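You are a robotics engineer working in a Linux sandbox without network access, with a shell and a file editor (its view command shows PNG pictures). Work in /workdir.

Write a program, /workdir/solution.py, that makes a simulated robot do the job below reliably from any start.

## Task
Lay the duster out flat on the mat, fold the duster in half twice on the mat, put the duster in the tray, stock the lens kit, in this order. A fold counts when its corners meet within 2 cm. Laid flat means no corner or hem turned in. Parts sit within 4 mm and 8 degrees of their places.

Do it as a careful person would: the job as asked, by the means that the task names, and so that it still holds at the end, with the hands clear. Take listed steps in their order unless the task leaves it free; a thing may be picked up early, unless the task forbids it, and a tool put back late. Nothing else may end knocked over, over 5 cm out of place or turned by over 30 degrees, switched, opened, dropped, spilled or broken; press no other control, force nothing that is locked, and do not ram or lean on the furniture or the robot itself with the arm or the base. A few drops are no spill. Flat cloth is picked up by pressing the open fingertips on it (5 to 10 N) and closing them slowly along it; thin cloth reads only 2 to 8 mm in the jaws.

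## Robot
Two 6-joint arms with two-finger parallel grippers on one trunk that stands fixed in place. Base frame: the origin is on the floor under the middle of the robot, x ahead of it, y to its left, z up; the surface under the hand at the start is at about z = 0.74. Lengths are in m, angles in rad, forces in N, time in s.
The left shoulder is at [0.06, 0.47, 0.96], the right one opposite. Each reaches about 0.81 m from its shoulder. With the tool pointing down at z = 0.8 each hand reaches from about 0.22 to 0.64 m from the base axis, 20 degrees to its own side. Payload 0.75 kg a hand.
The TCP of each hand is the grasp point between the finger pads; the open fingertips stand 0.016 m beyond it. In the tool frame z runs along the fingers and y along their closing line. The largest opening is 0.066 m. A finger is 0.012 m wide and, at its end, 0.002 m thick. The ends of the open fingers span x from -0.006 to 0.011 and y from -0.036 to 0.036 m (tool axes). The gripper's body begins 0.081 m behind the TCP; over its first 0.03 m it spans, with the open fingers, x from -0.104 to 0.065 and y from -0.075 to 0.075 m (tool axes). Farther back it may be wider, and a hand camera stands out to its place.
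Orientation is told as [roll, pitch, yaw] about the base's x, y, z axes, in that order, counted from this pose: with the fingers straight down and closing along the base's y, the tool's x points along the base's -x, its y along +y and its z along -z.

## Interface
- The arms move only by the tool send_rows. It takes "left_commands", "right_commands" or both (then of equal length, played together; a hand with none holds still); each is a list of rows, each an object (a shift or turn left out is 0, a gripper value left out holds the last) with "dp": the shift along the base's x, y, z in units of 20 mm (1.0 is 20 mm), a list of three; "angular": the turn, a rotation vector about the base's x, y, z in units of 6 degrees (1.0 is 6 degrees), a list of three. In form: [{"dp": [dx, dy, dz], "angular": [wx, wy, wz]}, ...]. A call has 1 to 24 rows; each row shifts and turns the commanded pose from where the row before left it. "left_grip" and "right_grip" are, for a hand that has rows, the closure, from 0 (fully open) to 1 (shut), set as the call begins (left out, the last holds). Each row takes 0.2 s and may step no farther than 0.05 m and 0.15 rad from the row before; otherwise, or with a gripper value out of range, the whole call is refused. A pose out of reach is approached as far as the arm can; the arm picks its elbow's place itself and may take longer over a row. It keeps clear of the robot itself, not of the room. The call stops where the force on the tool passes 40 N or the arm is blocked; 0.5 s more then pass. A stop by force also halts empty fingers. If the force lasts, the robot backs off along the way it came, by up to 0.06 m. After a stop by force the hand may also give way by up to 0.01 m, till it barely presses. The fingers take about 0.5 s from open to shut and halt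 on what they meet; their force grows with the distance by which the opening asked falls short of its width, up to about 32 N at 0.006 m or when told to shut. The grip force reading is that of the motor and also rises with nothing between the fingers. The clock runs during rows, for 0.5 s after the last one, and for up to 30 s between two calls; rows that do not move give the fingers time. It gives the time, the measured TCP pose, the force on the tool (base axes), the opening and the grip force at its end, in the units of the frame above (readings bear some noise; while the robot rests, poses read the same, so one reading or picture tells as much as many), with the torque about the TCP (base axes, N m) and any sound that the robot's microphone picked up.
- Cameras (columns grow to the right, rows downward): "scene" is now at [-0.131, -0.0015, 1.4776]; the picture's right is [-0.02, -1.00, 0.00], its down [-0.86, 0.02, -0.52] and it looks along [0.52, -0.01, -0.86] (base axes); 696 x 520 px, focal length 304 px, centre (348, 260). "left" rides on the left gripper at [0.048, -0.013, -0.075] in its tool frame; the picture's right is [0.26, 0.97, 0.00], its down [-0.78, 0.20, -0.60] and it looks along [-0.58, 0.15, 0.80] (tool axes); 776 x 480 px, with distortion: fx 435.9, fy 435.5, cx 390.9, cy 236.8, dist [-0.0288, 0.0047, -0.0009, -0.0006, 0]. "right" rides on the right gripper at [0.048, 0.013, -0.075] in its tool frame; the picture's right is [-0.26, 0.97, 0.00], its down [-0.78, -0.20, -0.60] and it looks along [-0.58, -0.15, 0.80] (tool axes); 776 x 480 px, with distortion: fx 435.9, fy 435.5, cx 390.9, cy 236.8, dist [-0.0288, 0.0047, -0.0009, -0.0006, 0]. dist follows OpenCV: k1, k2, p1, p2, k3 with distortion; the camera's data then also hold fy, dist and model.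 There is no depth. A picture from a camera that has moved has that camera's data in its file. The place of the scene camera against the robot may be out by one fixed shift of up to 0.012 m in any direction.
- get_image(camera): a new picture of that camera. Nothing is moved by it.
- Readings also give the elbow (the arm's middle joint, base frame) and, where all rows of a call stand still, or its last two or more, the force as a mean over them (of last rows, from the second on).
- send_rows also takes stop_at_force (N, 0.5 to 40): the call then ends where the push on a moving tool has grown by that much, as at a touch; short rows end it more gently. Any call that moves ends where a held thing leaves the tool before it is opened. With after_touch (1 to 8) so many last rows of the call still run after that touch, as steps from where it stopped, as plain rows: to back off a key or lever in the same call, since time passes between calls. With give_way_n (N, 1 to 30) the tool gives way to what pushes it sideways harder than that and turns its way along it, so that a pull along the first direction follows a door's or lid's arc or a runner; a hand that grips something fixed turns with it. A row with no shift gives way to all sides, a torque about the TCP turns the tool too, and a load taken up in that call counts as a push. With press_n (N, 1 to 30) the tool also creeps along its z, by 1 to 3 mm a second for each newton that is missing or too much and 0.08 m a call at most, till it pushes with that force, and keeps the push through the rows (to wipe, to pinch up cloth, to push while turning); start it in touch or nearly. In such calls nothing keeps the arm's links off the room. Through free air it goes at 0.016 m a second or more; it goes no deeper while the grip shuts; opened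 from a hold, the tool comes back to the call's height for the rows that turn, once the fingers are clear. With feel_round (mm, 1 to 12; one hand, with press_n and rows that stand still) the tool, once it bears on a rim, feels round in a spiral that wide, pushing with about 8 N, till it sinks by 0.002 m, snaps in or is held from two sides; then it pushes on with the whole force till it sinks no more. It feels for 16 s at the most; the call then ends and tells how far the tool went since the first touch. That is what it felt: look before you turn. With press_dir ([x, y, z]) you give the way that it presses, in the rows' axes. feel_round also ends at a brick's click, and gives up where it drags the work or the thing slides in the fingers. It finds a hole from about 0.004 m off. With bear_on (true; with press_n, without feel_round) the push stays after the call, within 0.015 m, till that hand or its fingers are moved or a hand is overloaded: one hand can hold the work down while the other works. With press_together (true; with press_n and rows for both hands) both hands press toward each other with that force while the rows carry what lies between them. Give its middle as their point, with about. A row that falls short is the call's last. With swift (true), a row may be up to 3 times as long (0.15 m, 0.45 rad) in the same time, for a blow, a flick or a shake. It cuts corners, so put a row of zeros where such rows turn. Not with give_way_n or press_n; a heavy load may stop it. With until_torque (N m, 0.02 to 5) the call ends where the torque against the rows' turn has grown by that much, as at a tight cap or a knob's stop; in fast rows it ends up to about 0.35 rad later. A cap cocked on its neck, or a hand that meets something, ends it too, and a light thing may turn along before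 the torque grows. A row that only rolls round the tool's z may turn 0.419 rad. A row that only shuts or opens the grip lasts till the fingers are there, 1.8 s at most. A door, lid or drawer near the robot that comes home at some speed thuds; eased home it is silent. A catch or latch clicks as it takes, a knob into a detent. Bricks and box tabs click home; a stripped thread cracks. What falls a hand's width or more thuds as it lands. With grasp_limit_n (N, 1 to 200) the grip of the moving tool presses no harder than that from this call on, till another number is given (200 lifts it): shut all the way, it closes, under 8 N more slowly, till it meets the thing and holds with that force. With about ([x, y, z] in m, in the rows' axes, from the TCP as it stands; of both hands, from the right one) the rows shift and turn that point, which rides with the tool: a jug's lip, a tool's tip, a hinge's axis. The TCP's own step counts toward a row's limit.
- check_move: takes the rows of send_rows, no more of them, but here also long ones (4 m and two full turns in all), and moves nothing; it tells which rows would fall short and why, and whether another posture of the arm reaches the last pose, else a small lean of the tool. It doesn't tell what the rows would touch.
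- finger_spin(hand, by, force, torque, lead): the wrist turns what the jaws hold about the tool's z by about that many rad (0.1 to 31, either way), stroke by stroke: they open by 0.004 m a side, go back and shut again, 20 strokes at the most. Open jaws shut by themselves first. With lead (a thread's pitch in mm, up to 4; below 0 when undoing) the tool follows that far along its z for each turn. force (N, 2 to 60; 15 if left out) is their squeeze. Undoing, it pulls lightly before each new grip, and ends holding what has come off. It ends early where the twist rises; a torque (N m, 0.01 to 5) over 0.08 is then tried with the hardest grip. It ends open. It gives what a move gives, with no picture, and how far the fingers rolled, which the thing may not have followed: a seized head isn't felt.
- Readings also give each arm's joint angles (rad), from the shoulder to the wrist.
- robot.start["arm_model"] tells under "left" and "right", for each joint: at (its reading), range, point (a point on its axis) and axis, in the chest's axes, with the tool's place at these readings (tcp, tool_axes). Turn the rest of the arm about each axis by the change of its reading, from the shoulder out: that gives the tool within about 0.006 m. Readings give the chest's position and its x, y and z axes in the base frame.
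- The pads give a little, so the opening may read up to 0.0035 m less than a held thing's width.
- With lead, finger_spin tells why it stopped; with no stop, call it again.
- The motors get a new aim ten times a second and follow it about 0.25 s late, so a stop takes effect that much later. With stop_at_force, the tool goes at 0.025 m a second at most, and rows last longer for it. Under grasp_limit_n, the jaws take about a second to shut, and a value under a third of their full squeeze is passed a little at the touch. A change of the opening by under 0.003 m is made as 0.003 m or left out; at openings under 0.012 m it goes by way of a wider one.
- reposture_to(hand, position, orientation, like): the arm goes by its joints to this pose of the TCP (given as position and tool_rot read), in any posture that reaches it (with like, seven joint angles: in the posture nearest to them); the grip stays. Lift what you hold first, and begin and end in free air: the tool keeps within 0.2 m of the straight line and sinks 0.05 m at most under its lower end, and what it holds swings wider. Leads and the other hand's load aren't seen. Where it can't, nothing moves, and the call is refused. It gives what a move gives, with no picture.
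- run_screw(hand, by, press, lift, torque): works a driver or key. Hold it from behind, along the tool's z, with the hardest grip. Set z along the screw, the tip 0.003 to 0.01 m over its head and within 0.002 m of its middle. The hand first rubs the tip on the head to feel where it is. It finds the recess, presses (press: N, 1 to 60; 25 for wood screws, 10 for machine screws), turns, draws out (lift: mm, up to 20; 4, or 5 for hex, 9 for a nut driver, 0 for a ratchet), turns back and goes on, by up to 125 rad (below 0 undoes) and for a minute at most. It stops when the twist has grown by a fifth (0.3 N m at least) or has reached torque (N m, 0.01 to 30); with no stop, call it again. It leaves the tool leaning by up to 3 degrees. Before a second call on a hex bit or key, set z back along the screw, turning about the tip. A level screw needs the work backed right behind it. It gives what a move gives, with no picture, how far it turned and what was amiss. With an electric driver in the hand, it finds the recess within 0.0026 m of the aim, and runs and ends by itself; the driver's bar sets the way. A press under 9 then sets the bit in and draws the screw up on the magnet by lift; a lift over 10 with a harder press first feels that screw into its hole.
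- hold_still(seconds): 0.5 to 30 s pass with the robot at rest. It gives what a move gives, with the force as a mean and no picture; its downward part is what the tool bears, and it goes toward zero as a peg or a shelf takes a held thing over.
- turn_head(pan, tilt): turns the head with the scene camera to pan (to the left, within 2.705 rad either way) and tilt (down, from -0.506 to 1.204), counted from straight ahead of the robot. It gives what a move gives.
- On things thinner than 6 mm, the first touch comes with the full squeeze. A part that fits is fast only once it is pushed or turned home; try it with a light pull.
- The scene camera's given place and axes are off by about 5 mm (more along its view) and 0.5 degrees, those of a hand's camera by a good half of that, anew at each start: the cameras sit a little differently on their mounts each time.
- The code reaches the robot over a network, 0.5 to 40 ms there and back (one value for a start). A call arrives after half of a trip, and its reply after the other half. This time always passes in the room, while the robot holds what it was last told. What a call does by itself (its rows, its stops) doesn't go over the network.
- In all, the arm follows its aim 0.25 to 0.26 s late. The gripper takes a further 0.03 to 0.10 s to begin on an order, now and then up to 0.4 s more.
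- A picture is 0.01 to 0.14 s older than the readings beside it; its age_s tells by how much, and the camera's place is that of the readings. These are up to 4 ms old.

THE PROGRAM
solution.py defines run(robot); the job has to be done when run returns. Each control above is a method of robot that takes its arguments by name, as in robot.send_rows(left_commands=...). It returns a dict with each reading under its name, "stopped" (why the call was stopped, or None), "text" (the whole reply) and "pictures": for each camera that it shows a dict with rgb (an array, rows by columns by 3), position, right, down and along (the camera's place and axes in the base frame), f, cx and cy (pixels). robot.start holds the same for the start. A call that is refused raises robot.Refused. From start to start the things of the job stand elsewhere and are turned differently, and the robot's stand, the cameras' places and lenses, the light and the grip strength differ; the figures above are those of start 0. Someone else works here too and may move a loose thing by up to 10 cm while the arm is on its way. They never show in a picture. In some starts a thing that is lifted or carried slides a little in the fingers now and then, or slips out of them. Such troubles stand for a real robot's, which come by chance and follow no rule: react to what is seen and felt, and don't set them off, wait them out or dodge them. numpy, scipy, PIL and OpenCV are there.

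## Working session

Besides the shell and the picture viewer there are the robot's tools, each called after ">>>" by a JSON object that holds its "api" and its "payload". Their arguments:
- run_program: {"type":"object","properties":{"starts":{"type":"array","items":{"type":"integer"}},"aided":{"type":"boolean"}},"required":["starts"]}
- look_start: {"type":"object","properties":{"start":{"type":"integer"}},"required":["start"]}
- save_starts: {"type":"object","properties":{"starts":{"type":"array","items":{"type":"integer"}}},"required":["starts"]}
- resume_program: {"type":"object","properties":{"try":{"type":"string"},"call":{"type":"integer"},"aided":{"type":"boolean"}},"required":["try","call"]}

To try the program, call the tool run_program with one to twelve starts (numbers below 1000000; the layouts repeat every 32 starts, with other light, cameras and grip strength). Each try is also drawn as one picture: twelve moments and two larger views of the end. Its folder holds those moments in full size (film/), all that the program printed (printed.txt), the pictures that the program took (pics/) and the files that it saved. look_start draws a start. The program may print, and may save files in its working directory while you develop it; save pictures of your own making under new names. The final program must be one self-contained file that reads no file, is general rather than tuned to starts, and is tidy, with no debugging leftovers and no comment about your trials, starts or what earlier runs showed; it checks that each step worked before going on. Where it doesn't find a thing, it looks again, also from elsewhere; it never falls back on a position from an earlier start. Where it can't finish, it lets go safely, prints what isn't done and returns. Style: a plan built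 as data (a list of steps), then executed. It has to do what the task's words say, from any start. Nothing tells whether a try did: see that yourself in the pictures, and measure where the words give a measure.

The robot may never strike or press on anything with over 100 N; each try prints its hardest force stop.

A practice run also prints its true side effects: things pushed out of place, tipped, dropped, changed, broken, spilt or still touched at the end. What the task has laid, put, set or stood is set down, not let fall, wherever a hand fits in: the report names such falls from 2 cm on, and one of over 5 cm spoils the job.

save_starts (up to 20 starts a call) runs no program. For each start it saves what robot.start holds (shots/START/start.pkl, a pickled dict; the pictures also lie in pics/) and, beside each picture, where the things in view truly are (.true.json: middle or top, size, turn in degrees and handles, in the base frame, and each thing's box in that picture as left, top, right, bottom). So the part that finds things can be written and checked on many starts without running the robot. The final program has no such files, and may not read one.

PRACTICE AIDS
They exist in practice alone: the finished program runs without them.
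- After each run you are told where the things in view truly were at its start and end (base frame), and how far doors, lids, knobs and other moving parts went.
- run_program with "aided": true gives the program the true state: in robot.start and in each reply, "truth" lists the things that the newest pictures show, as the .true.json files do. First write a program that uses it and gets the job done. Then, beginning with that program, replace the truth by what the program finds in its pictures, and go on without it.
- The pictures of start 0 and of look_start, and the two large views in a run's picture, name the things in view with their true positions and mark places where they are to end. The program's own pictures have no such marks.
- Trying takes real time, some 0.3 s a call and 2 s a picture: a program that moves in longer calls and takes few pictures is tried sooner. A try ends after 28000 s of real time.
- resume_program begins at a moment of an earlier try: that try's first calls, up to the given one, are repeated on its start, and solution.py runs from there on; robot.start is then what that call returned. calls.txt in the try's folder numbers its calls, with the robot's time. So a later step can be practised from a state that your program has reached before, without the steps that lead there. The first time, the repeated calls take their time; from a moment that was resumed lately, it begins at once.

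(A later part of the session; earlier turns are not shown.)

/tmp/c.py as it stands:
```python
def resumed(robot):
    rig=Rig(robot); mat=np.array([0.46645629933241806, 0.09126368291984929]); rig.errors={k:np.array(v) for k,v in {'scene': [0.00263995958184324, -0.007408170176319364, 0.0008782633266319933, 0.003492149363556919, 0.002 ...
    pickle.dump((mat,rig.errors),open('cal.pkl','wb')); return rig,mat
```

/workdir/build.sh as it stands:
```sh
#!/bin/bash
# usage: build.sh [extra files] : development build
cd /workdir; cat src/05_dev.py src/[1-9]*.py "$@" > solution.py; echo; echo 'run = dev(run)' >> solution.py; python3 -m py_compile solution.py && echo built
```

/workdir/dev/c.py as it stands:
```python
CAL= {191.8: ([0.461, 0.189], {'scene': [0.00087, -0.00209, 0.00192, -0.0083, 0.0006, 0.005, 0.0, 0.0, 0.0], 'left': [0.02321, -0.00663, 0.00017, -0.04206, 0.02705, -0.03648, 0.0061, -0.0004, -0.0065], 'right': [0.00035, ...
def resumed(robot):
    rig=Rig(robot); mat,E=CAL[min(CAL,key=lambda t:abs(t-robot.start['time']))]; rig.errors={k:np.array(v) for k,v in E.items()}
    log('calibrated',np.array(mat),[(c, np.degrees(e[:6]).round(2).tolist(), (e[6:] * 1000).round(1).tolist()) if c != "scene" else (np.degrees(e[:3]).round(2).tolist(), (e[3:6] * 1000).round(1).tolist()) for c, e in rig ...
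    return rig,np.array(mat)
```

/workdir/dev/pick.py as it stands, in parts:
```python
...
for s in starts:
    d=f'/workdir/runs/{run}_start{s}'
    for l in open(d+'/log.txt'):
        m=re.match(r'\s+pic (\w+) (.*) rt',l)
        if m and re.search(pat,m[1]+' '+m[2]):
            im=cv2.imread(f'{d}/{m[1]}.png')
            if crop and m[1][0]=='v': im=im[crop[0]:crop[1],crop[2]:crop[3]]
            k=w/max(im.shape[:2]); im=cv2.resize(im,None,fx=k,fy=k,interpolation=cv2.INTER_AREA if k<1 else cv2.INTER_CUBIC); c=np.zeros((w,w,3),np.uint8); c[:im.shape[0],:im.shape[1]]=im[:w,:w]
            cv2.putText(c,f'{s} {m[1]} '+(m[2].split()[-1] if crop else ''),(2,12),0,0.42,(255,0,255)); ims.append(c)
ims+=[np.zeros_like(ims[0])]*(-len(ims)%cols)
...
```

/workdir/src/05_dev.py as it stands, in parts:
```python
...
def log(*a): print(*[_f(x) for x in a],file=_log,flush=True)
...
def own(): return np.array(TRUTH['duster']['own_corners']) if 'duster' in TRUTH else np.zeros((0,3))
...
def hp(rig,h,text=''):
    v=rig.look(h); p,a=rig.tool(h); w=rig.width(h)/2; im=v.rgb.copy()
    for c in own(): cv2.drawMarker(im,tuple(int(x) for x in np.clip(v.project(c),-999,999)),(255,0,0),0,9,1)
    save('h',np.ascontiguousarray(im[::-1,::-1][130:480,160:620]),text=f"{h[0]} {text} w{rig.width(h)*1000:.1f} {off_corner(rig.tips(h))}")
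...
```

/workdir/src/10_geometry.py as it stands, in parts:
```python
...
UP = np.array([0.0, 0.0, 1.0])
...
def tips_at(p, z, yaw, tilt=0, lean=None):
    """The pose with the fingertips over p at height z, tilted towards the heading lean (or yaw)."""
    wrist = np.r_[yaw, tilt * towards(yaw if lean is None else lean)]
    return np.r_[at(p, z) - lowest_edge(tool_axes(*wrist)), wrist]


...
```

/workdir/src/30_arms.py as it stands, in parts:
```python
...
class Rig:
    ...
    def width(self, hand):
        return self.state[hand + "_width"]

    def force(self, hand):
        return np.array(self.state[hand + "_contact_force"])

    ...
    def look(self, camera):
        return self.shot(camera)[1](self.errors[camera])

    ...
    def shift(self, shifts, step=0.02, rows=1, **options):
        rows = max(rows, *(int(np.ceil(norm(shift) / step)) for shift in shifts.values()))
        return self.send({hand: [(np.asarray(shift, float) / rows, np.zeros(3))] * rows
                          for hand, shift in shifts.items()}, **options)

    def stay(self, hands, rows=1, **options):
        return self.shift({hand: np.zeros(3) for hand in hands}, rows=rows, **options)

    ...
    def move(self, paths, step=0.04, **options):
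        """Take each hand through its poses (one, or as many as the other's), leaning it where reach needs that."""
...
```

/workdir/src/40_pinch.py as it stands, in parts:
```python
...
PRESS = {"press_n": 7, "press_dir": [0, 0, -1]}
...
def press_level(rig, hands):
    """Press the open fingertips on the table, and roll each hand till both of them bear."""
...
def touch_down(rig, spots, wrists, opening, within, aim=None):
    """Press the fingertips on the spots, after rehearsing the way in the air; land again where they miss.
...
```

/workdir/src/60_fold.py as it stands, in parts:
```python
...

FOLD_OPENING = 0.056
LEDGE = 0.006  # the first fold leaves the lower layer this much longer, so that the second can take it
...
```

View /workdir/pics/a.png

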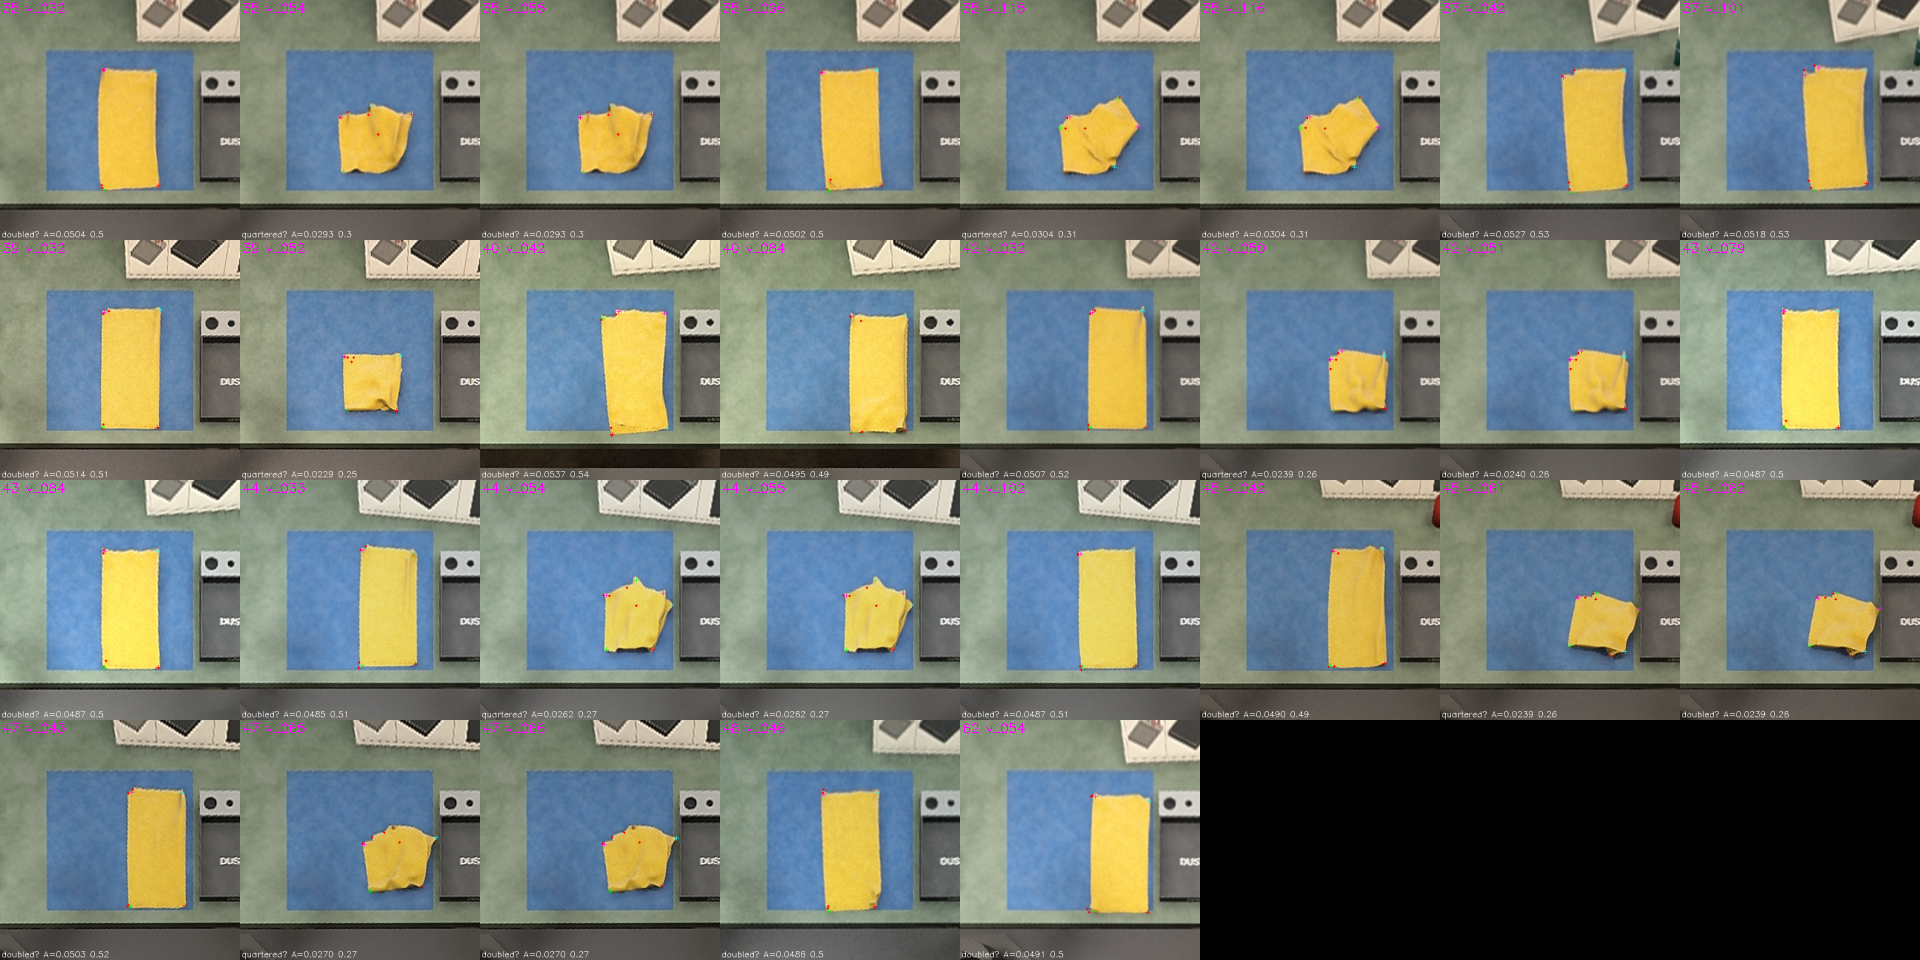

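```bash
cd /workdir && python3 dev/f1.py 083 | cut -c4-250; awk '/STEP fold the duster again/{on=1} /(DONE|FAILED) fold the duster again/{if(on) exit} on' runs/083_start47/log.txt | grep -E "^(BARE|SLID|level|SHUT|HUNG|DOWN|TOUCH|LEDGE|WRIST)" | cut -c1-220
```

```text
_start35 | open 1.0 | l w2.0 far/near [143, 127] mid0 -1 | r w2.2 far/near [138, 145] mid0 1 | hung dz [-5, -3] dx [9, 8] | end [11, -2, -14] [9, 1, -2]
_start35 | open 0.98 | l w1.5 far/near [144, 135] mid0 1 | r w7.5 far/near [121, 124] mid0 -6 | hung dz [1, -20] dx [2, -17] | end [1, -1, 0] [-19, 11, -13]
_start37 | open 0.99 | l w2.2 far/near [153, 123] mid0 -5 | r w2.5 far/near [147, 138] mid0 -4 | hung dz [-35, 1] dx [-15, -17] | end [-16, 34, 0] [-20, -2, 1]
_start37 | open 0.97 | l w4.5 far/near [151, 127] mid0 -7 | r w2.5 far/near [141, 137] mid0 -3 | hung dz [-29, -8] dx [-15, -10] | end [-18, 28, 6] [-16, -4, -6]
_start39 | open 1.0 | l w10.6 far/near [141, 135] mid0 2 | r w2.5 far/near [136, 146] mid0 6 | hung dz [-16, -2] dx [-4, -8] | end [-6, 15, -2] [-11, 3, -2]
_start40 | open 1.0 | l w6.3 far/near [141, 139] mid0 4 | r w5.2 far/near [124, 151] mid0 18 | hung dz [-28, -10] dx [-19, 0] | end [-23, 38, 8] [-18, 0, -5]
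_start40 | open 0.94 | l w3.1 far/near [131, 143] mid0 9 | r w2.0 far/near [79, 153] mid0 16 | hung dz [1, 36] dx [0, 4] | end [-3, -26, -9] [4, -30, 1]
_start42 | open 0.99 | l w11.2 far/near [134, 138] mid0 6 | r w2.6 far/near [131, 150] mid0 9 | hung dz [-14, -3] dx [-5, -4] | end [-6, 14, -3] [-9, 1, -5]
_start43 | open 0.96 | l w2.3 far/near [144, 137] mid0 2 | r w2.9 far/near [137, 139] mid0 2 | hung dz [-1, -11] dx [-4, -9] | end [-1, 3, -9] [-13, 7, -7]
_start44 | open 1.0 | l w3.0 far/near [140, 122] mid0 4 | r w2.2 far/near [138, 141] mid0 2 | hung dz [-42, -5] dx [-7, -14] | end [-7, 14, -3] [-14, 1, -1]
_start44 | open 1.0 | l w2.2 far/near [140, 144] mid0 5 | r w3.0 far/near [137, 142] mid0 7 | hung dz [-2, -5] dx [0, -8] | end [-2, 0, 0] [-9, -3, -3]
_start45 | open 1.0 | l w2.9 far/near [132, 125] mid0 3 | r w9.0 far/near [141, 138] mid0 1 | hung dz [-20, -10] dx [2, 0] | end [7, 15, -1] [2, 16, -5]
_start47 | open 0.99 | l w8.6 far/near [136, 134] mid0 3 | r w4.9 far/near [141, 138] mid0 -1 | hung dz [-15, 0] dx [-8, -4] | end [-6, 13, -5] [-5, 2, 1]
_start48 | open 0.98 | l w1.5 far/near [144, 131] mid0 -5 | r w4.7 far/near [146, 125] mid0 -6 | hung dz [4, -15] dx [-2, -8] | end [-3, 2, -6] [-7, 1, 1]
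_start62 | open 0.95 | l w3.2 far/near [121, 133] mid0 3 | r w2.5 far/near [139, 144] mid0 3 | hung dz [3, -6] dx [2, -1] | end [0, 5, -4] [-6, -3, -5]
WRIST [0.44, 0.012] 88.4431 [13.2634, 88.4431, 32]
LEDGE [7.2, 7.4, 8.8, 9.2]
BARE [0.44, 0.164] 0.0081 [[0.594, 0.164, 0.741], [0.6, 0.151, 0.746], [0.285, 0.163, 0.744], [0.28, 0.165, 0.745]]
LEDGE [0.0, 0.0, 0.0, 0.0]
TOUCH ['right', [-0.8, 7.4], [-0.4, 0.1, 0.2], [-5.3, -8.6, 10.0]]
LEDGE [0.0, 0.0, 0.0, 0.0]
TOUCH ['right', [-0.5, -3.0], [-0.3, 0.1, -0.2], [-4.2, -6.4, 8.9]]
LEDGE [0.0, 0.0, 0.0, 0.0]
TOUCH ['right', [-1.6, -0.1], [0.3, 0.3, 0.2], [-4.7, -5.8, 7.8]]
level [['r', -0.59, -0.24, 15.1, [443.4, 17.9, 747.7]]]
SHUT 254 right 0.0022 7.9 [0.445, 0.02, 0.748] [[0.593, 0.16, 0.741], [0.599, 0.145, 0.746], [0.286, 0.149, 0.744], [0.281, 0.151, 0.745]]
LEDGE [5.8, 6.2, 7.8, 8.4]
TOUCH ['left', [0.1, 1.3], [0.2, 0.2, -0.1], [-5.4, 4.9, 9.7]]
LEDGE [5.6, 6.0, 7.6, 7.6]
TOUCH ['left', [2.6, 0.2], [0.2, -0.2, 0.5], [-5.2, 1.5, 7.1]]
LEDGE [6.2, 6.4, 7.4, 8.0]
TOUCH ['left', [-1.3, -3.1], [-0.2, -0.0, -0.4], [-6.0, 4.0, 9.8]]
LEDGE [5.8, 5.8, 7.6, 7.8]
TOUCH ['left', [0.8, 1.1], [0.2, -0.1, 0.1], [-2.6, 1.5, 8.4]]
level [['l', 0.06, -0.78, 17.1, [440.1, 152.6, 748.4]]]
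level [['l', -0.36, 0.88, 12.2, [440.6, 152.6, 748.4]]]
level [['l', -0.13, -0.71, 13.9, [442.0, 151.7, 748.6]]]
level [['l', -0.05, -0.68, 16.0, [442.1, 151.7, 748.6]]]
level [['l', -0.15, -0.35, 13.9, [442.0, 151.7, 748.6]]]
SHUT 280 left 0.0097 20.4 [0.444, 0.151, 0.748] [[0.585, 0.164, 0.741], [0.585, 0.156, 0.744], [0.313, 0.167, 0.744], [0.306, 0.166, 0.745]]
HUNG [[0.513, 0.116, 0.741], [0.546, 0.155, 0.765], [0.539, 0.161, 0.782], [0.459, 0.079, 0.741]] 0.1232 0.1332 [0.0094, 0.0022]
DOWN 284 [[0.483, 0.119, 0.746], [0.479, 0.149, 0.741], [0.455, 0.18, 0.741], [0.46, 0.078, 0.741]] 0.1217
```

```bash
cd /workdir && cat > dev/seg.py <<'EOF'
import sys,re,cv2,numpy as np
# seg.py RUN starts stepword nth kinds cols width [last]: pictures of the nth attempt at a step
run,starts,word,nth,kinds,cols,w=sys.argv[1],sys.argv[2].split(','),sys.argv[3],int(sys.argv[4]),sys.argv[5],int(sys.argv[6]),int(sys.argv[7]); ims=[]
pat=sys.argv[8] if len(sys.argv)>8 else ''
h=int(w*0.76)
for s in starts:
    d=f'/workdir/runs/{run}_start{s}'; n=0; on=False
    for l in open(d+'/log.txt'):
        if l.startswith('STEP'): n+=word in l; on=word in l and n==nth
        if l.startswith(('DONE','FAILED')): on=False
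        m=re.match(r'\s+pic (\w+) (.*) rt',l)
        if on and m and m[1][0] in kinds and re.search(pat,m[1]+' '+m[2]):
            im=cv2.imread(f'{d}/{m[1]}.png'); k=min(w/im.shape[1],h/im.shape[0]); im=cv2.resize(im,None,fx=k,fy=k,interpolation=cv2.INTER_AREA); c=np.zeros((h,w,3),np.uint8); im=im[:h,:w]; c[:im.shape[0],:im.shape[1]]=im
            cv2.putText(c,f'{s} {m[1]}',(2,12),0,0.42,(255,0,255)); ims.append(c)
ims+=[np.zeros_like(ims[0])]*(-len(ims)%cols)
out=np.vstack([np.hstack(ims[i:i+cols]) for i in range(0,len(ims),cols)]); cv2.imwrite('/workdir/pics/a.png',out); print(out.shape)
EOF
python3 dev/seg.py 083 35,39,42,44,45,47,62 again 1 hs 5 384 ' w|hung'
```

```text
(2037, 1920, 3)
```

View /workdir/pics/a.png

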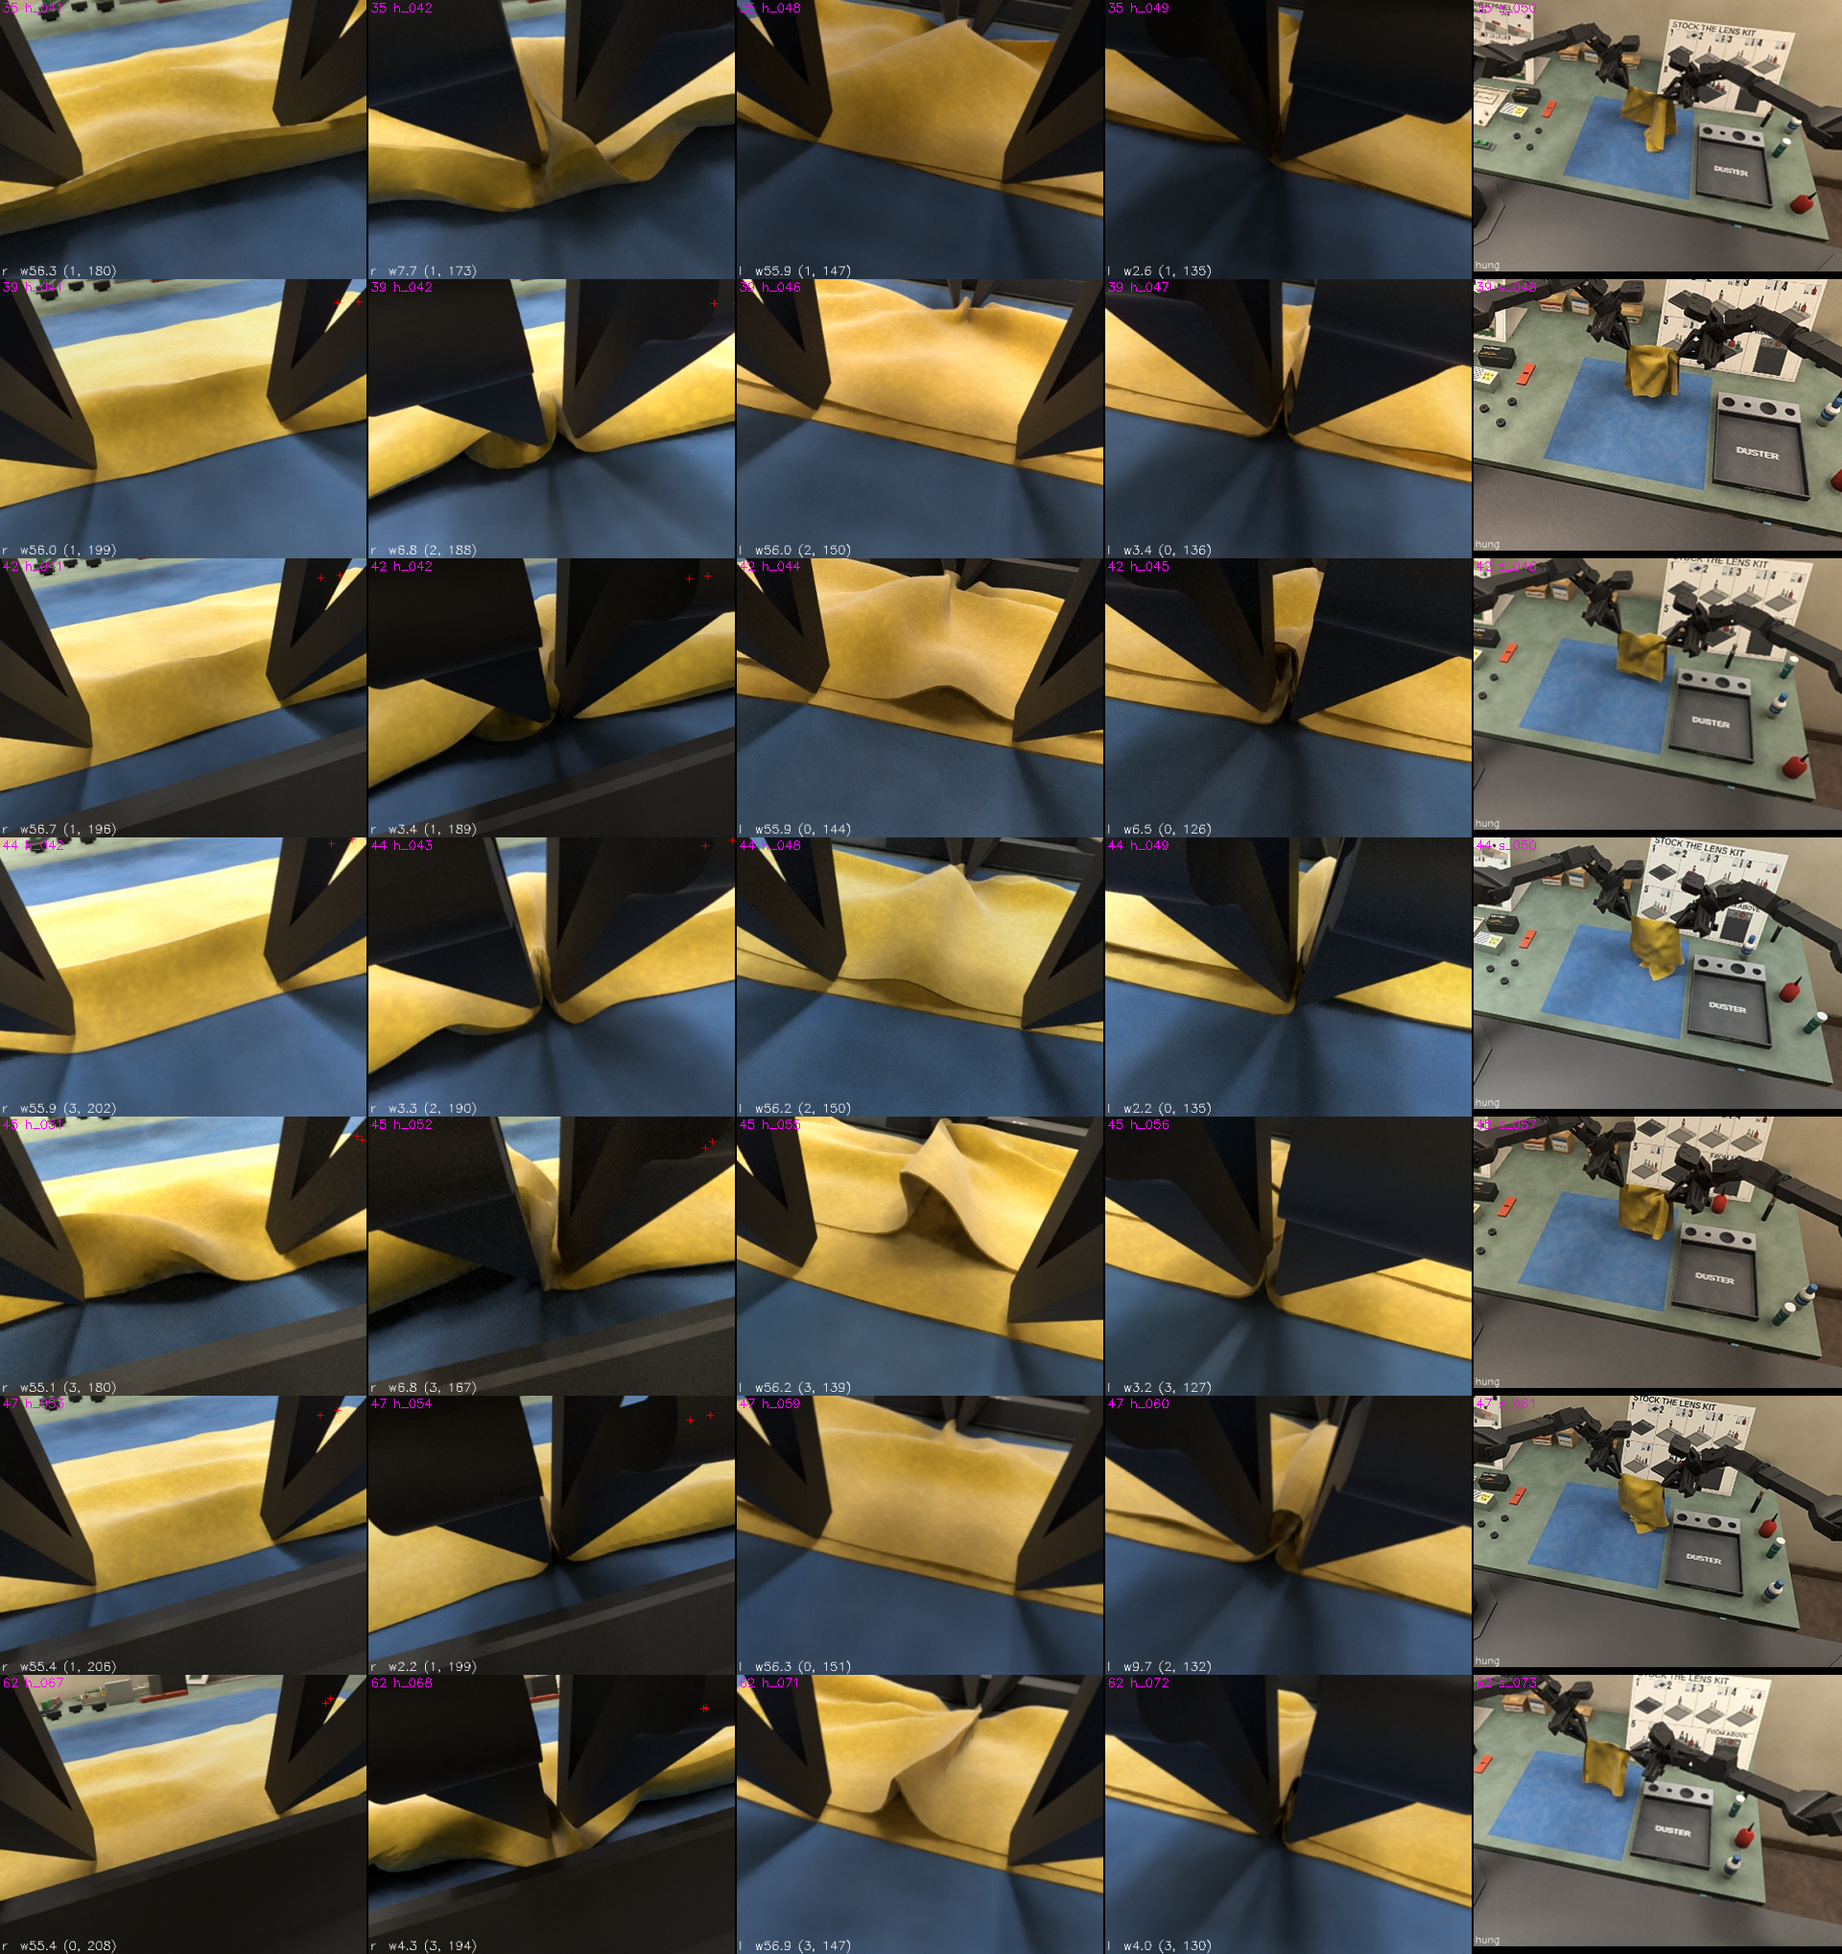

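```bash
cd /workdir && for s in 37 40 44; do echo == $s; awk '/STEP fold the duster once/{on=1} /(DONE|FAILED) fold the duster once/{if(on) exit} on' runs/083_start$s/log.txt | grep -E -A0 "^(level|SHUT|TOUCH|SLACK|CORNER)|^  > .* w0.0[0-5]" | tail -22 | cut -c1-250; done | grep -v '^--' | cut -c1-230 | head -70; python3 dev/seg.py 083 37,40,44,35,42 once 1 hs 5 384 ' w|hung'
```

```text
== 37
  > 188 255.4 l [0.437, 0.305, 0.76] [91, 0, 10] F[-4.8, 2.5, 13.7] w0.0552/0.0 r [0.441, 0.014, 0.76] [91, 0, 15] F[-6.2, -11.0, 15.1] w0.0554/0.0  
level [['l', 0.25, -1.16, 13.7, [436.8, 308.1, 744.2]], ['r', 0.23, -0.83, 15.1, [440.8, 17.7, 744.4]]]
  > 189 256.3 l [0.437, 0.305, 0.76] [91, 0, 10] F[-8.1, 1.7, 18.8] w0.0546/0.1 r [0.441, 0.014, 0.76] [91, 0, 15] F[-4.4, -5.7, 13.9] w0.0554/0.1  
level [['l', 0.08, -0.4, 18.8, [437.2, 308.1, 744.0]], ['r', 0.23, -0.43, 13.9, [440.9, 17.7, 744.4]]]
  > 192 261.9 l [0.438, 0.305, 0.76] [91, 0, 10] F[-3.6, 1.5, 7.8] w0.0022/10.1 r [0.441, 0.016, 0.76] [91, 0, 15] F[0.1, 1.7, 7.7] w0.0025/7.2  
  > 193 262.6 l [0.438, 0.305, 0.76] [91, 0, 10] F[-2.7, -0.2, 8.6] w0.0022/10.1 r [0.441, 0.016, 0.76] [91, 0, 15] F[1.3, -0.2, 7.2] w0.0025/7.1  
SHUT 194 left 0.0022 10.1 [0.437, 0.308, 0.744] [[0.586, -0.006, 0.741], [0.59, 0.313, 0.741], [0.314, 0.315, 0.741], [0.304, 0.002, 0.742]]
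SHUT 195 right 0.0025 7.1 [0.441, 0.02, 0.745] [[0.586, -0.006, 0.741], [0.59, 0.313, 0.741], [0.314, 0.315, 0.741], [0.304, 0.002, 0.742]]
  > 196 268.1 l [0.597, 0.256, 0.926] [11, 12, 0] F[2.0, -1.0, 1.8] w0.0022/10.3 r [0.308, 0.185, 0.915] [11, 25, 41] F[-1.7, -5.6, -0.1] w0.0022/6.7  
  > 197 269.1 l [0.588, 0.227, 0.927] [1, 12, -2] F[2.0, -0.9, 1.1] w0.0022/9.3 r [0.293, 0.209, 0.92] [0, 26, 48] F[-0.7, 0.9, 1.4] w0.0022/6.5  
  > 199 274.6 l [0.579, 0.064, 0.794] [-1, 30, 2] F[-0.5, -0.3, 2.0] w0.0022/10.3 r [0.289, 0.055, 0.78] [0, 9, 17] F[2.1, 4.3, -2.1] w0.0022/6.6  
  > 200 275.9 l [0.577, 0.027, 0.768] [-1, 39, -5] F[0.0, 0.2, 1.4] w0.0022/9.4 r [0.29, 0.015, 0.762] [0, 10, 19] F[1.2, 2.9, -2.0] w0.0022/7.1  
  > 201 278.0 l [0.577, 0.026, 0.765] [0, 39, -5] F[-4.7, 4.6, 2.7] w0.0022/9.8 r [0.292, 0.014, 0.763] [0, 10, 19] F[0.5, 0.0, -1.6] w0.0022/7.4  
  > 202 279.8 l [0.577, 0.027, 0.765] [0, 39, -4] F[-2.6, 2.7, 1.2] w0.0202/0.1 r [0.294, 0.013, 0.765] [0, 10, 19] F[0.2, 0.3, -1.3] w0.0202/0.0  
  > 203 280.9 l [0.577, 0.012, 0.77] [0, 39, -4] F[-4.6, 5.5, 1.5] w0.0202/0.0 r [0.295, -0.002, 0.781] [0, 10, 20] F[1.3, 3.4, -2.5] w0.0202/0.1  SHORT pproached as far as the arm can: row 3 (row 3: joint 2 at its end (1 is at th
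  > 204 282.0 l [0.575, 0.013, 0.838] [0, 37, -4] F[-0.9, -1.0, -1.1] w0.0202/0.0 r [0.295, -0.004, 0.855] [0, 10, 19] F[-0.2, 0.2, -1.5] w0.0202/0.1  
  > 205 286.1 l [0.253, 0.44, 1.087] [-9, 12, -2] F[0.6, -0.5, 2.0] w0.0202/0.0 r [0.255, -0.321, 1.069] [30, 8, 7] F[1.3, 1.1, 0.6] w0.0202/0.1  
== 40
  > 248 333.7 l [0.499, 0.358, 0.759] [90, 0, 10] F[-4.0, 0.0, 8.1] w0.0063/4.0 r [0.503, 0.073, 0.762] [70, 15, 40] F[1.6, 0.0, 8.2] w0.0052/2.5  
  > 249 334.4 l [0.499, 0.358, 0.759] [90, 0, 10] F[-4.0, -0.6, 8.6] w0.0063/3.7 r [0.503, 0.073, 0.762] [70, 15, 40] F[0.8, 0.6, 8.7] w0.0052/3.8  
  > 250 335.1 l [0.499, 0.358, 0.759] [90, 0, 10] F[-4.0, 0.0, 8.1] w0.0063/3.3 r [0.503, 0.073, 0.762] [70, 15, 40] F[1.6, 1.5, 7.4] w0.0052/3.3  
SHUT 251 left 0.0063 3.3 [0.499, 0.361, 0.744] [[0.36, 0.371, 0.741], [0.357, 0.056, 0.741], [0.627, 0.054, 0.751], [0.64, 0.365, 0.741]]
SHUT 252 right 0.0052 3.3 [0.506, 0.083, 0.75] [[0.36, 0.371, 0.741], [0.357, 0.056, 0.741], [0.627, 0.054, 0.751], [0.64, 0.365, 0.741]]
  > 253 340.7 l [0.654, 0.34, 0.925] [23, 19, 1] F[2.8, -0.5, 0.3] w0.0016/20.5 r [0.389, 0.21, 0.913] [4, 34, 61] F[0.1, 0.7, 0.4] w0.0018/21.4  SHORT ed as far as the arm can: row 23 (row 23: the arm can't take that pose from th
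  > 254 341.9 l [0.651, 0.318, 0.924] [15, 20, 0] F[6.0, -1.5, -0.4] w0.0016/21.2 r [0.381, 0.22, 0.91] [7, 36, 64] F[0.3, 1.0, 4.4] w0.0018/21.4  SHORT pproached as far as the arm can: row 2 (row 2: joint 6 at its end (1 is at th
  > 255 342.8 l [0.649, 0.309, 0.928] [12, 21, -1] F[4.7, -1.7, -0.7] w0.0016/21.2 r [0.379, 0.225, 0.914] [4, 36, 65] F[-0.2, 1.0, 3.5] w0.0018/21.2  SHORT pproached as far as the arm can: row 1 (row 1: joint 6 at its end (1 is a
  > 257 345.9 l [0.645, 0.304, 0.935] [9, 19, -1] F[-5.2, 1.5, -0.3] w0.0016/20.6 r [0.372, 0.24, 0.914] [1, 36, 67] F[1.1, 4.5, 3.0] w0.0019/21.5  SHORT pproached as far as the arm can: row 6 (row 6: joint 6 at its end (1 is at t
  > 258 346.6 l [0.644, 0.3, 0.926] [8, 19, -1] F[-4.9, 1.0, -0.2] w0.0016/21.0 r [0.372, 0.239, 0.91] [-1, 37, 67] F[0.4, 1.0, 3.4] w0.0019/21.5  SHORT pproached as far as the arm can: row 1 (row 1: joint 6 at its end (1 is at th
  > 259 348.6 l [0.641, 0.284, 0.91] [4, 17, -2] F[-5.5, 2.2, -1.4] w0.0016/21.0 r [0.362, 0.247, 0.897] [-19, 34, 55] F[0.2, -3.2, 0.3] w0.0019/20.6  SHORT pproached as far as the arm can: row 6 (row 6: joint 2 at its end (1 is a
  > 260 349.3 l [0.641, 0.284, 0.909] [3, 17, -2] F[-5.8, 1.6, 0.2] w0.0016/21.5 r [0.361, 0.247, 0.897] [-19, 33, 54] F[0.6, 1.1, 0.2] w0.0019/20.8  SHORT pproached as far as the arm can: row 1 (row 1: joint 2 at its end (1 is at
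  > 261 353.5 l [0.636, 0.076, 0.773] [0, 46, -3] F[-2.8, 2.1, 5.3] w0.0016/21.3 r [0.358, 0.061, 0.765] [-21, 10, 19] F[4.2, 4.5, -1.8] w0.0018/20.3  
  > 262 355.7 l [0.636, 0.078, 0.77] [0, 45, -4] F[0.4, 2.6, 8.1] w0.0014/21.1 r [0.358, 0.062, 0.766] [-20, 10, 20] F[2.2, 0.1, -1.3] w0.0018/21.6  
  > 263 356.6 l [0.632, 0.075, 0.763] [0, 45, -5] F[0.7, 0.4, 4.7] w0.0205/0.6 r [0.351, 0.065, 0.766] [-20, 10, 20] F[0.3, 0.6, -2.0] w0.0198/0.1  
  > 264 357.7 l [0.627, 0.055, 0.768] [0, 44, -4] F[-4.9, 4.4, 2.1] w0.0204/0.1 r [0.349, 0.05, 0.779] [-19, 10, 20] F[2.0, 4.1, -3.2] w0.0198/0.0  
  > 265 359.1 l [0.626, 0.057, 0.838] [0, 43, -3] F[-0.8, 0.6, -0.7] w0.0204/0.0 r [0.347, 0.049, 0.855] [-19, 9, 20] F[0.6, 1.0, -2.2] w0.0198/0.1  
  > 266 363.2 l [0.256, 0.443, 1.085] [-9, 12, -2] F[1.8, -0.4, 1.4] w0.0204/0.1 r [0.257, -0.322, 1.075] [30, 8, 7] F[1.4, 1.5, 0.8] w0.0198/0.1  
== 44
  > 168 213.2 l [0.441, 0.282, 0.76] [91, 0, 10] F[-6.2, 1.0, 17.1] w0.0566/1.6  
level [['l', -0.48, 0.88, 17.1, [441.4, 284.8, 744.0]], ['r', -0.11, -0.18, 15.9, [446.2, -7.3, 744.3]]]
  > 169 214.1 l [0.441, 0.282, 0.76] [91, 0, 10] F[-5.0, 1.8, 12.0] w0.0562/1.4  
level [['l', -0.36, 0.38, 12.0, [441.1, 284.8, 744.0]], ['r', -0.11, -0.39, 16.2, [446.2, -7.3, 744.3]]]
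  > 172 219.7 l [0.442, 0.281, 0.76] [91, 0, 10] F[-3.8, 1.3, 7.8] w0.003/4.0 r [0.447, -0.008, 0.76] [91, 0, 11] F[-0.5, -0.8, 7.9] w0.0022/3.8  
  > 173 220.4 l [0.442, 0.281, 0.76] [91, 0, 10] F[-3.6, 1.0, 9.2] w0.003/4.4 r [0.447, -0.008, 0.76] [91, 0, 11] F[-0.8, -1.9, 8.5] w0.0022/3.6  
SHUT 174 left 0.003 4.4 [0.442, 0.284, 0.745] [[0.581, 0.296, 0.741], [0.584, -0.023, 0.743], [0.307, -0.02, 0.741], [0.32, 0.294, 0.75]]
SHUT 175 right 0.0022 3.6 [0.447, -0.005, 0.745] [[0.581, 0.296, 0.741], [0.584, -0.023, 0.743], [0.307, -0.02, 0.741], [0.32, 0.294, 0.75]]
  > 176 225.9 l [0.602, 0.233, 0.928] [11, 15, -2] F[0.5, -1.2, 0.5] w0.0026/2.9 r [0.319, 0.165, 0.918] [11, 23, 36] F[-1.0, -1.6, 0.6] w0.0022/3.3  
  > 177 226.8 l [0.592, 0.203, 0.925] [1, 15, -3] F[-5.3, 2.0, -0.4] w0.0026/3.7 r [0.303, 0.184, 0.915] [1, 24, 39] F[-1.3, -5.6, -0.5] w0.0022/3.6  
  > 179 232.3 l [0.586, 0.029, 0.786] [-1, 38, -5] F[0.4, -0.7, 0.5] w0.0026/3.2 r [0.301, 0.024, 0.784] [-1, 10, 18] F[2.0, 4.1, -2.0] w0.0022/3.0  
  > 180 233.4 l [0.584, 0.0, 0.765] [-1, 48, -14] F[-0.9, -0.7, 1.2] w0.003/3.6 r [0.301, -0.007, 0.768] [-1, 10, 20] F[3.6, 2.1, -1.8] w0.0022/3.8  
  > 181 235.8 l [0.583, 0.001, 0.763] [-1, 47, -14] F[-1.2, 0.4, 2.7] w0.0026/3.2 r [0.302, -0.007, 0.769] [0, 10, 20] F[2.1, 0.7, -0.9] w0.0022/3.5  
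  > 182 236.7 l [0.585, 0.004, 0.763] [0, 48, -13] F[-0.4, 0.0, 0.6] w0.0196/0.0 r [0.3, -0.006, 0.769] [0, 9, 20] F[0.2, 1.3, -1.3] w0.0204/0.1  
  > 183 237.8 l [0.589, -0.009, 0.772] [0, 47, -13] F[-4.0, 5.2, 1.5] w0.0196/0.1 r [0.299, -0.022, 0.781] [1, 10, 20] F[1.7, 3.0, -0.9] w0.0204/0.0  
  > 184 238.9 l [0.589, -0.011, 0.84] [-1, 46, -12] F[-0.2, 0.2, -1.9] w0.0196/0.1 r [0.298, -0.025, 0.855] [1, 9, 20] F[0.3, 0.4, -1.5] w0.0204/0.1  
  > 185 243.2 l [0.254, 0.439, 1.081] [-9, 12, -2] F[0.1, -0.6, 0.7] w0.0196/0.0 r [0.255, -0.321, 1.069] [30, 9, 7] F[1.4, 1.3, 1.7] w0.0204/0.1  
(1455, 1920, 3)
```

View /workdir/pics/a.png

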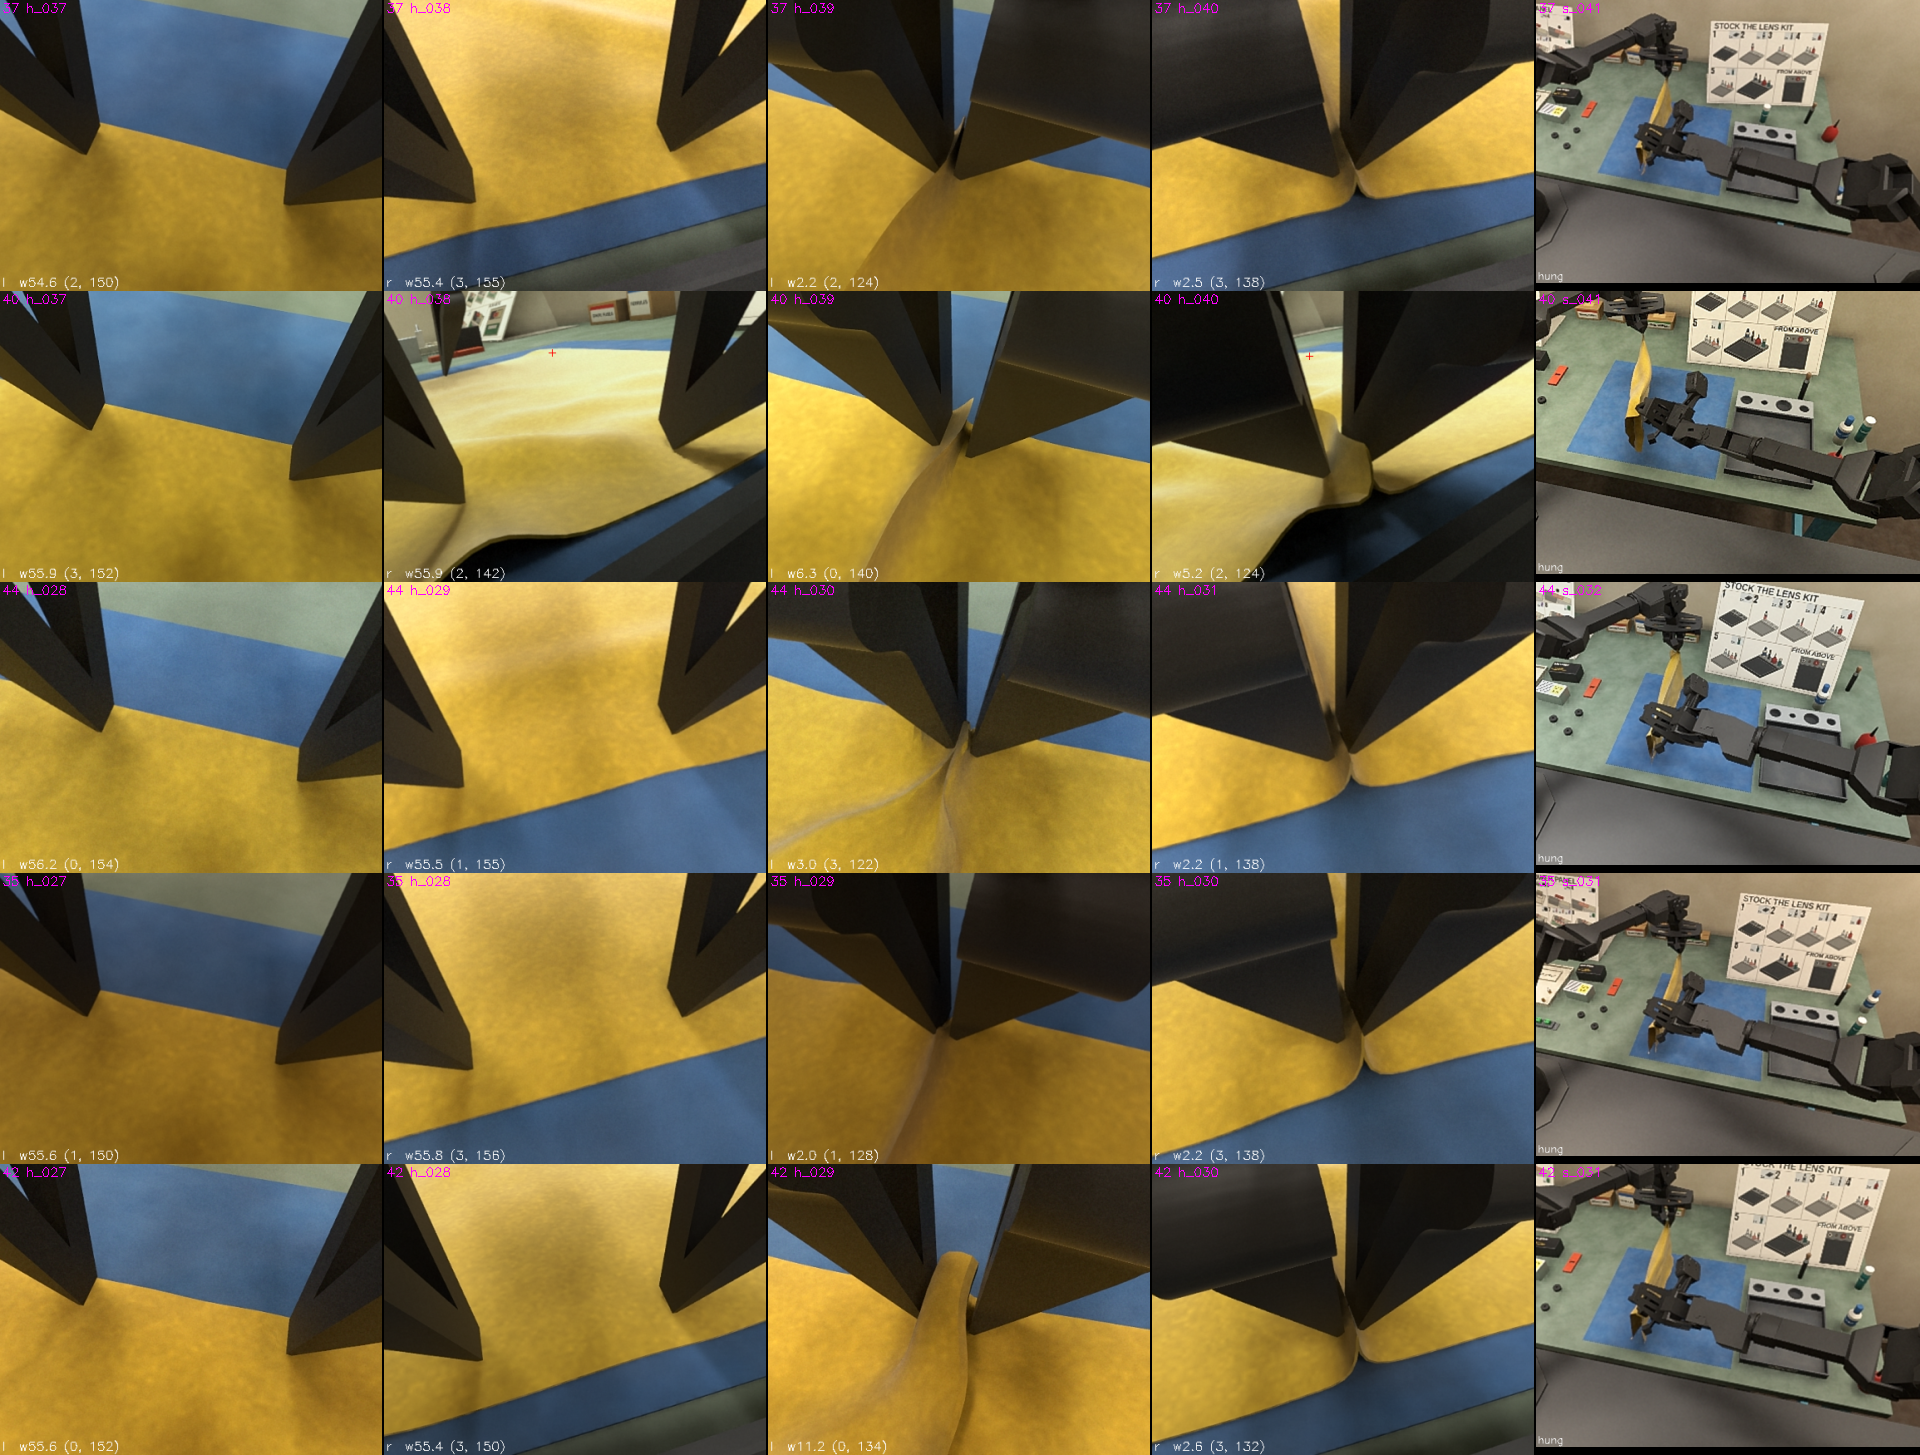

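```bash
cd /workdir && sed -i 's/^FOLD_OPENING = 0.056/FOLD_OPENING = 0.036/' src/60_fold.py && cat > dev/w11.py <<'EOF'
MAXCALLS[0]=200
def rel(c0): return ((own()-c0)*1000).round().astype(int).tolist()
def run(robot):
    rig,mat=resumed(robot); rig.look('scene'); c0=own(); log('R C0',c0); h='left'
    rig.move({'left':tips_at((0.437,0.13),0.83,-90,20)})
    for y,tilt,n in [(0.131,12,27),(0.128,3,18)]:
        touch_down(rig,{h:np.array([0.437,y])},{h:(-90,tilt)},0.036,(0.003,0.003)); press_level(rig,[h]); rig.look('scene'); c0=own()
        rig.stay([h],rows=4,press_n=n,press_dir=[0,0,-1],bear_on=True); hp(rig,h,'pre')
        rig.stay([h],grip={h:0.012},grasp_limit_n=200,rows=3,press_n=n,press_dir=[0,0,-1]); hp(rig,h,f'{n}'); rig.look('scene'); log('R',n,rig.force(h),rig.width(h),rel(c0))
        rig.stay([h],grip={h:0.04},rows=2,**PRESS); hp(rig,h,'open'); rig.shift({h:0.03*UP}); rig.look('scene'); log('R   back',rel(c0))
EOF
./build.sh /tmp/c.py dev/w11.py
```

```text
built
```

>>> {"api": "resume_program", "payload": {"try": "072_start3", "call": 160, "aided": true}}

```text
start 3: the program ran to its end; ended at 253 s after 36 calls; force stops 0; side effects: none; picture: runs/084_start3/film.png
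truly, at the start (base frame, m): duster middle [0.411, 0.043, 0.76], its own corners [[0.383, 0.104, 0.741], [0.418, 0.064, 0.759], [0.461, -0.078, 0.742], [0.361, 0.016, 0.746]], 20% lying open; mat top [0.463, 0.089, 0.741], turned -90.0 degrees; tray top [0.403, -0.236, 0.744], turned -90.0 degrees; lens spray bottle middle [0.622, -0.447, 0.788], turned 27.0 degrees; lens brush middle [0.629, -0.357, 0.79], turned -71.0 degrees; air blower middle [0.317, -0.422, 0.79], turned -60.0 degrees; swab tube middle [0.501, -0.386, 0.78], turned 1.0 degrees; tray middle [0.435, -0.236, 0.752], turned -90.0 degrees
truly, at the end (base frame, m): duster middle [0.438, 0.066, 0.743], its own corners [[0.596, 0.139, 0.743], [0.587, 0.137, 0.743], [0.305, 0.152, 0.741], [0.279, 0.136, 0.746]], 50% lying open; mat top [0.463, 0.089, 0.741], turned -90.0 degrees; tray top [0.403, -0.236, 0.744], turned -90.0 degrees; lens spray bottle middle [0.622, -0.447, 0.788], turned 27.0 degrees; lens brush middle [0.629, -0.357, 0.79], turned -71.0 degrees; air blower middle [0.317, -0.422, 0.79], turned -60.0 degrees; swab tube middle [0.501, -0.386, 0.78], turned 1.0 degrees; thumb nut middle [0.423, 0.434, 0.747], turned -90.0 degrees; thumb nut middle [0.348, 0.434, 0.747], turned -90.0 degrees; clamp bar middle [0.538, 0.439, 0.744], turned 0.0 degrees; tray middle [0.435, -0.236, 0.752], turned -90.0 degrees; thumb nut middle [0.383, 0.499, 0.747], turned -90.0 degrees; supply module middle [0.473, 0.544, 0.761], turned -95.0 degrees; leaflet middle [0.769, -0.169, 0.873], turned -90.0 degrees
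```

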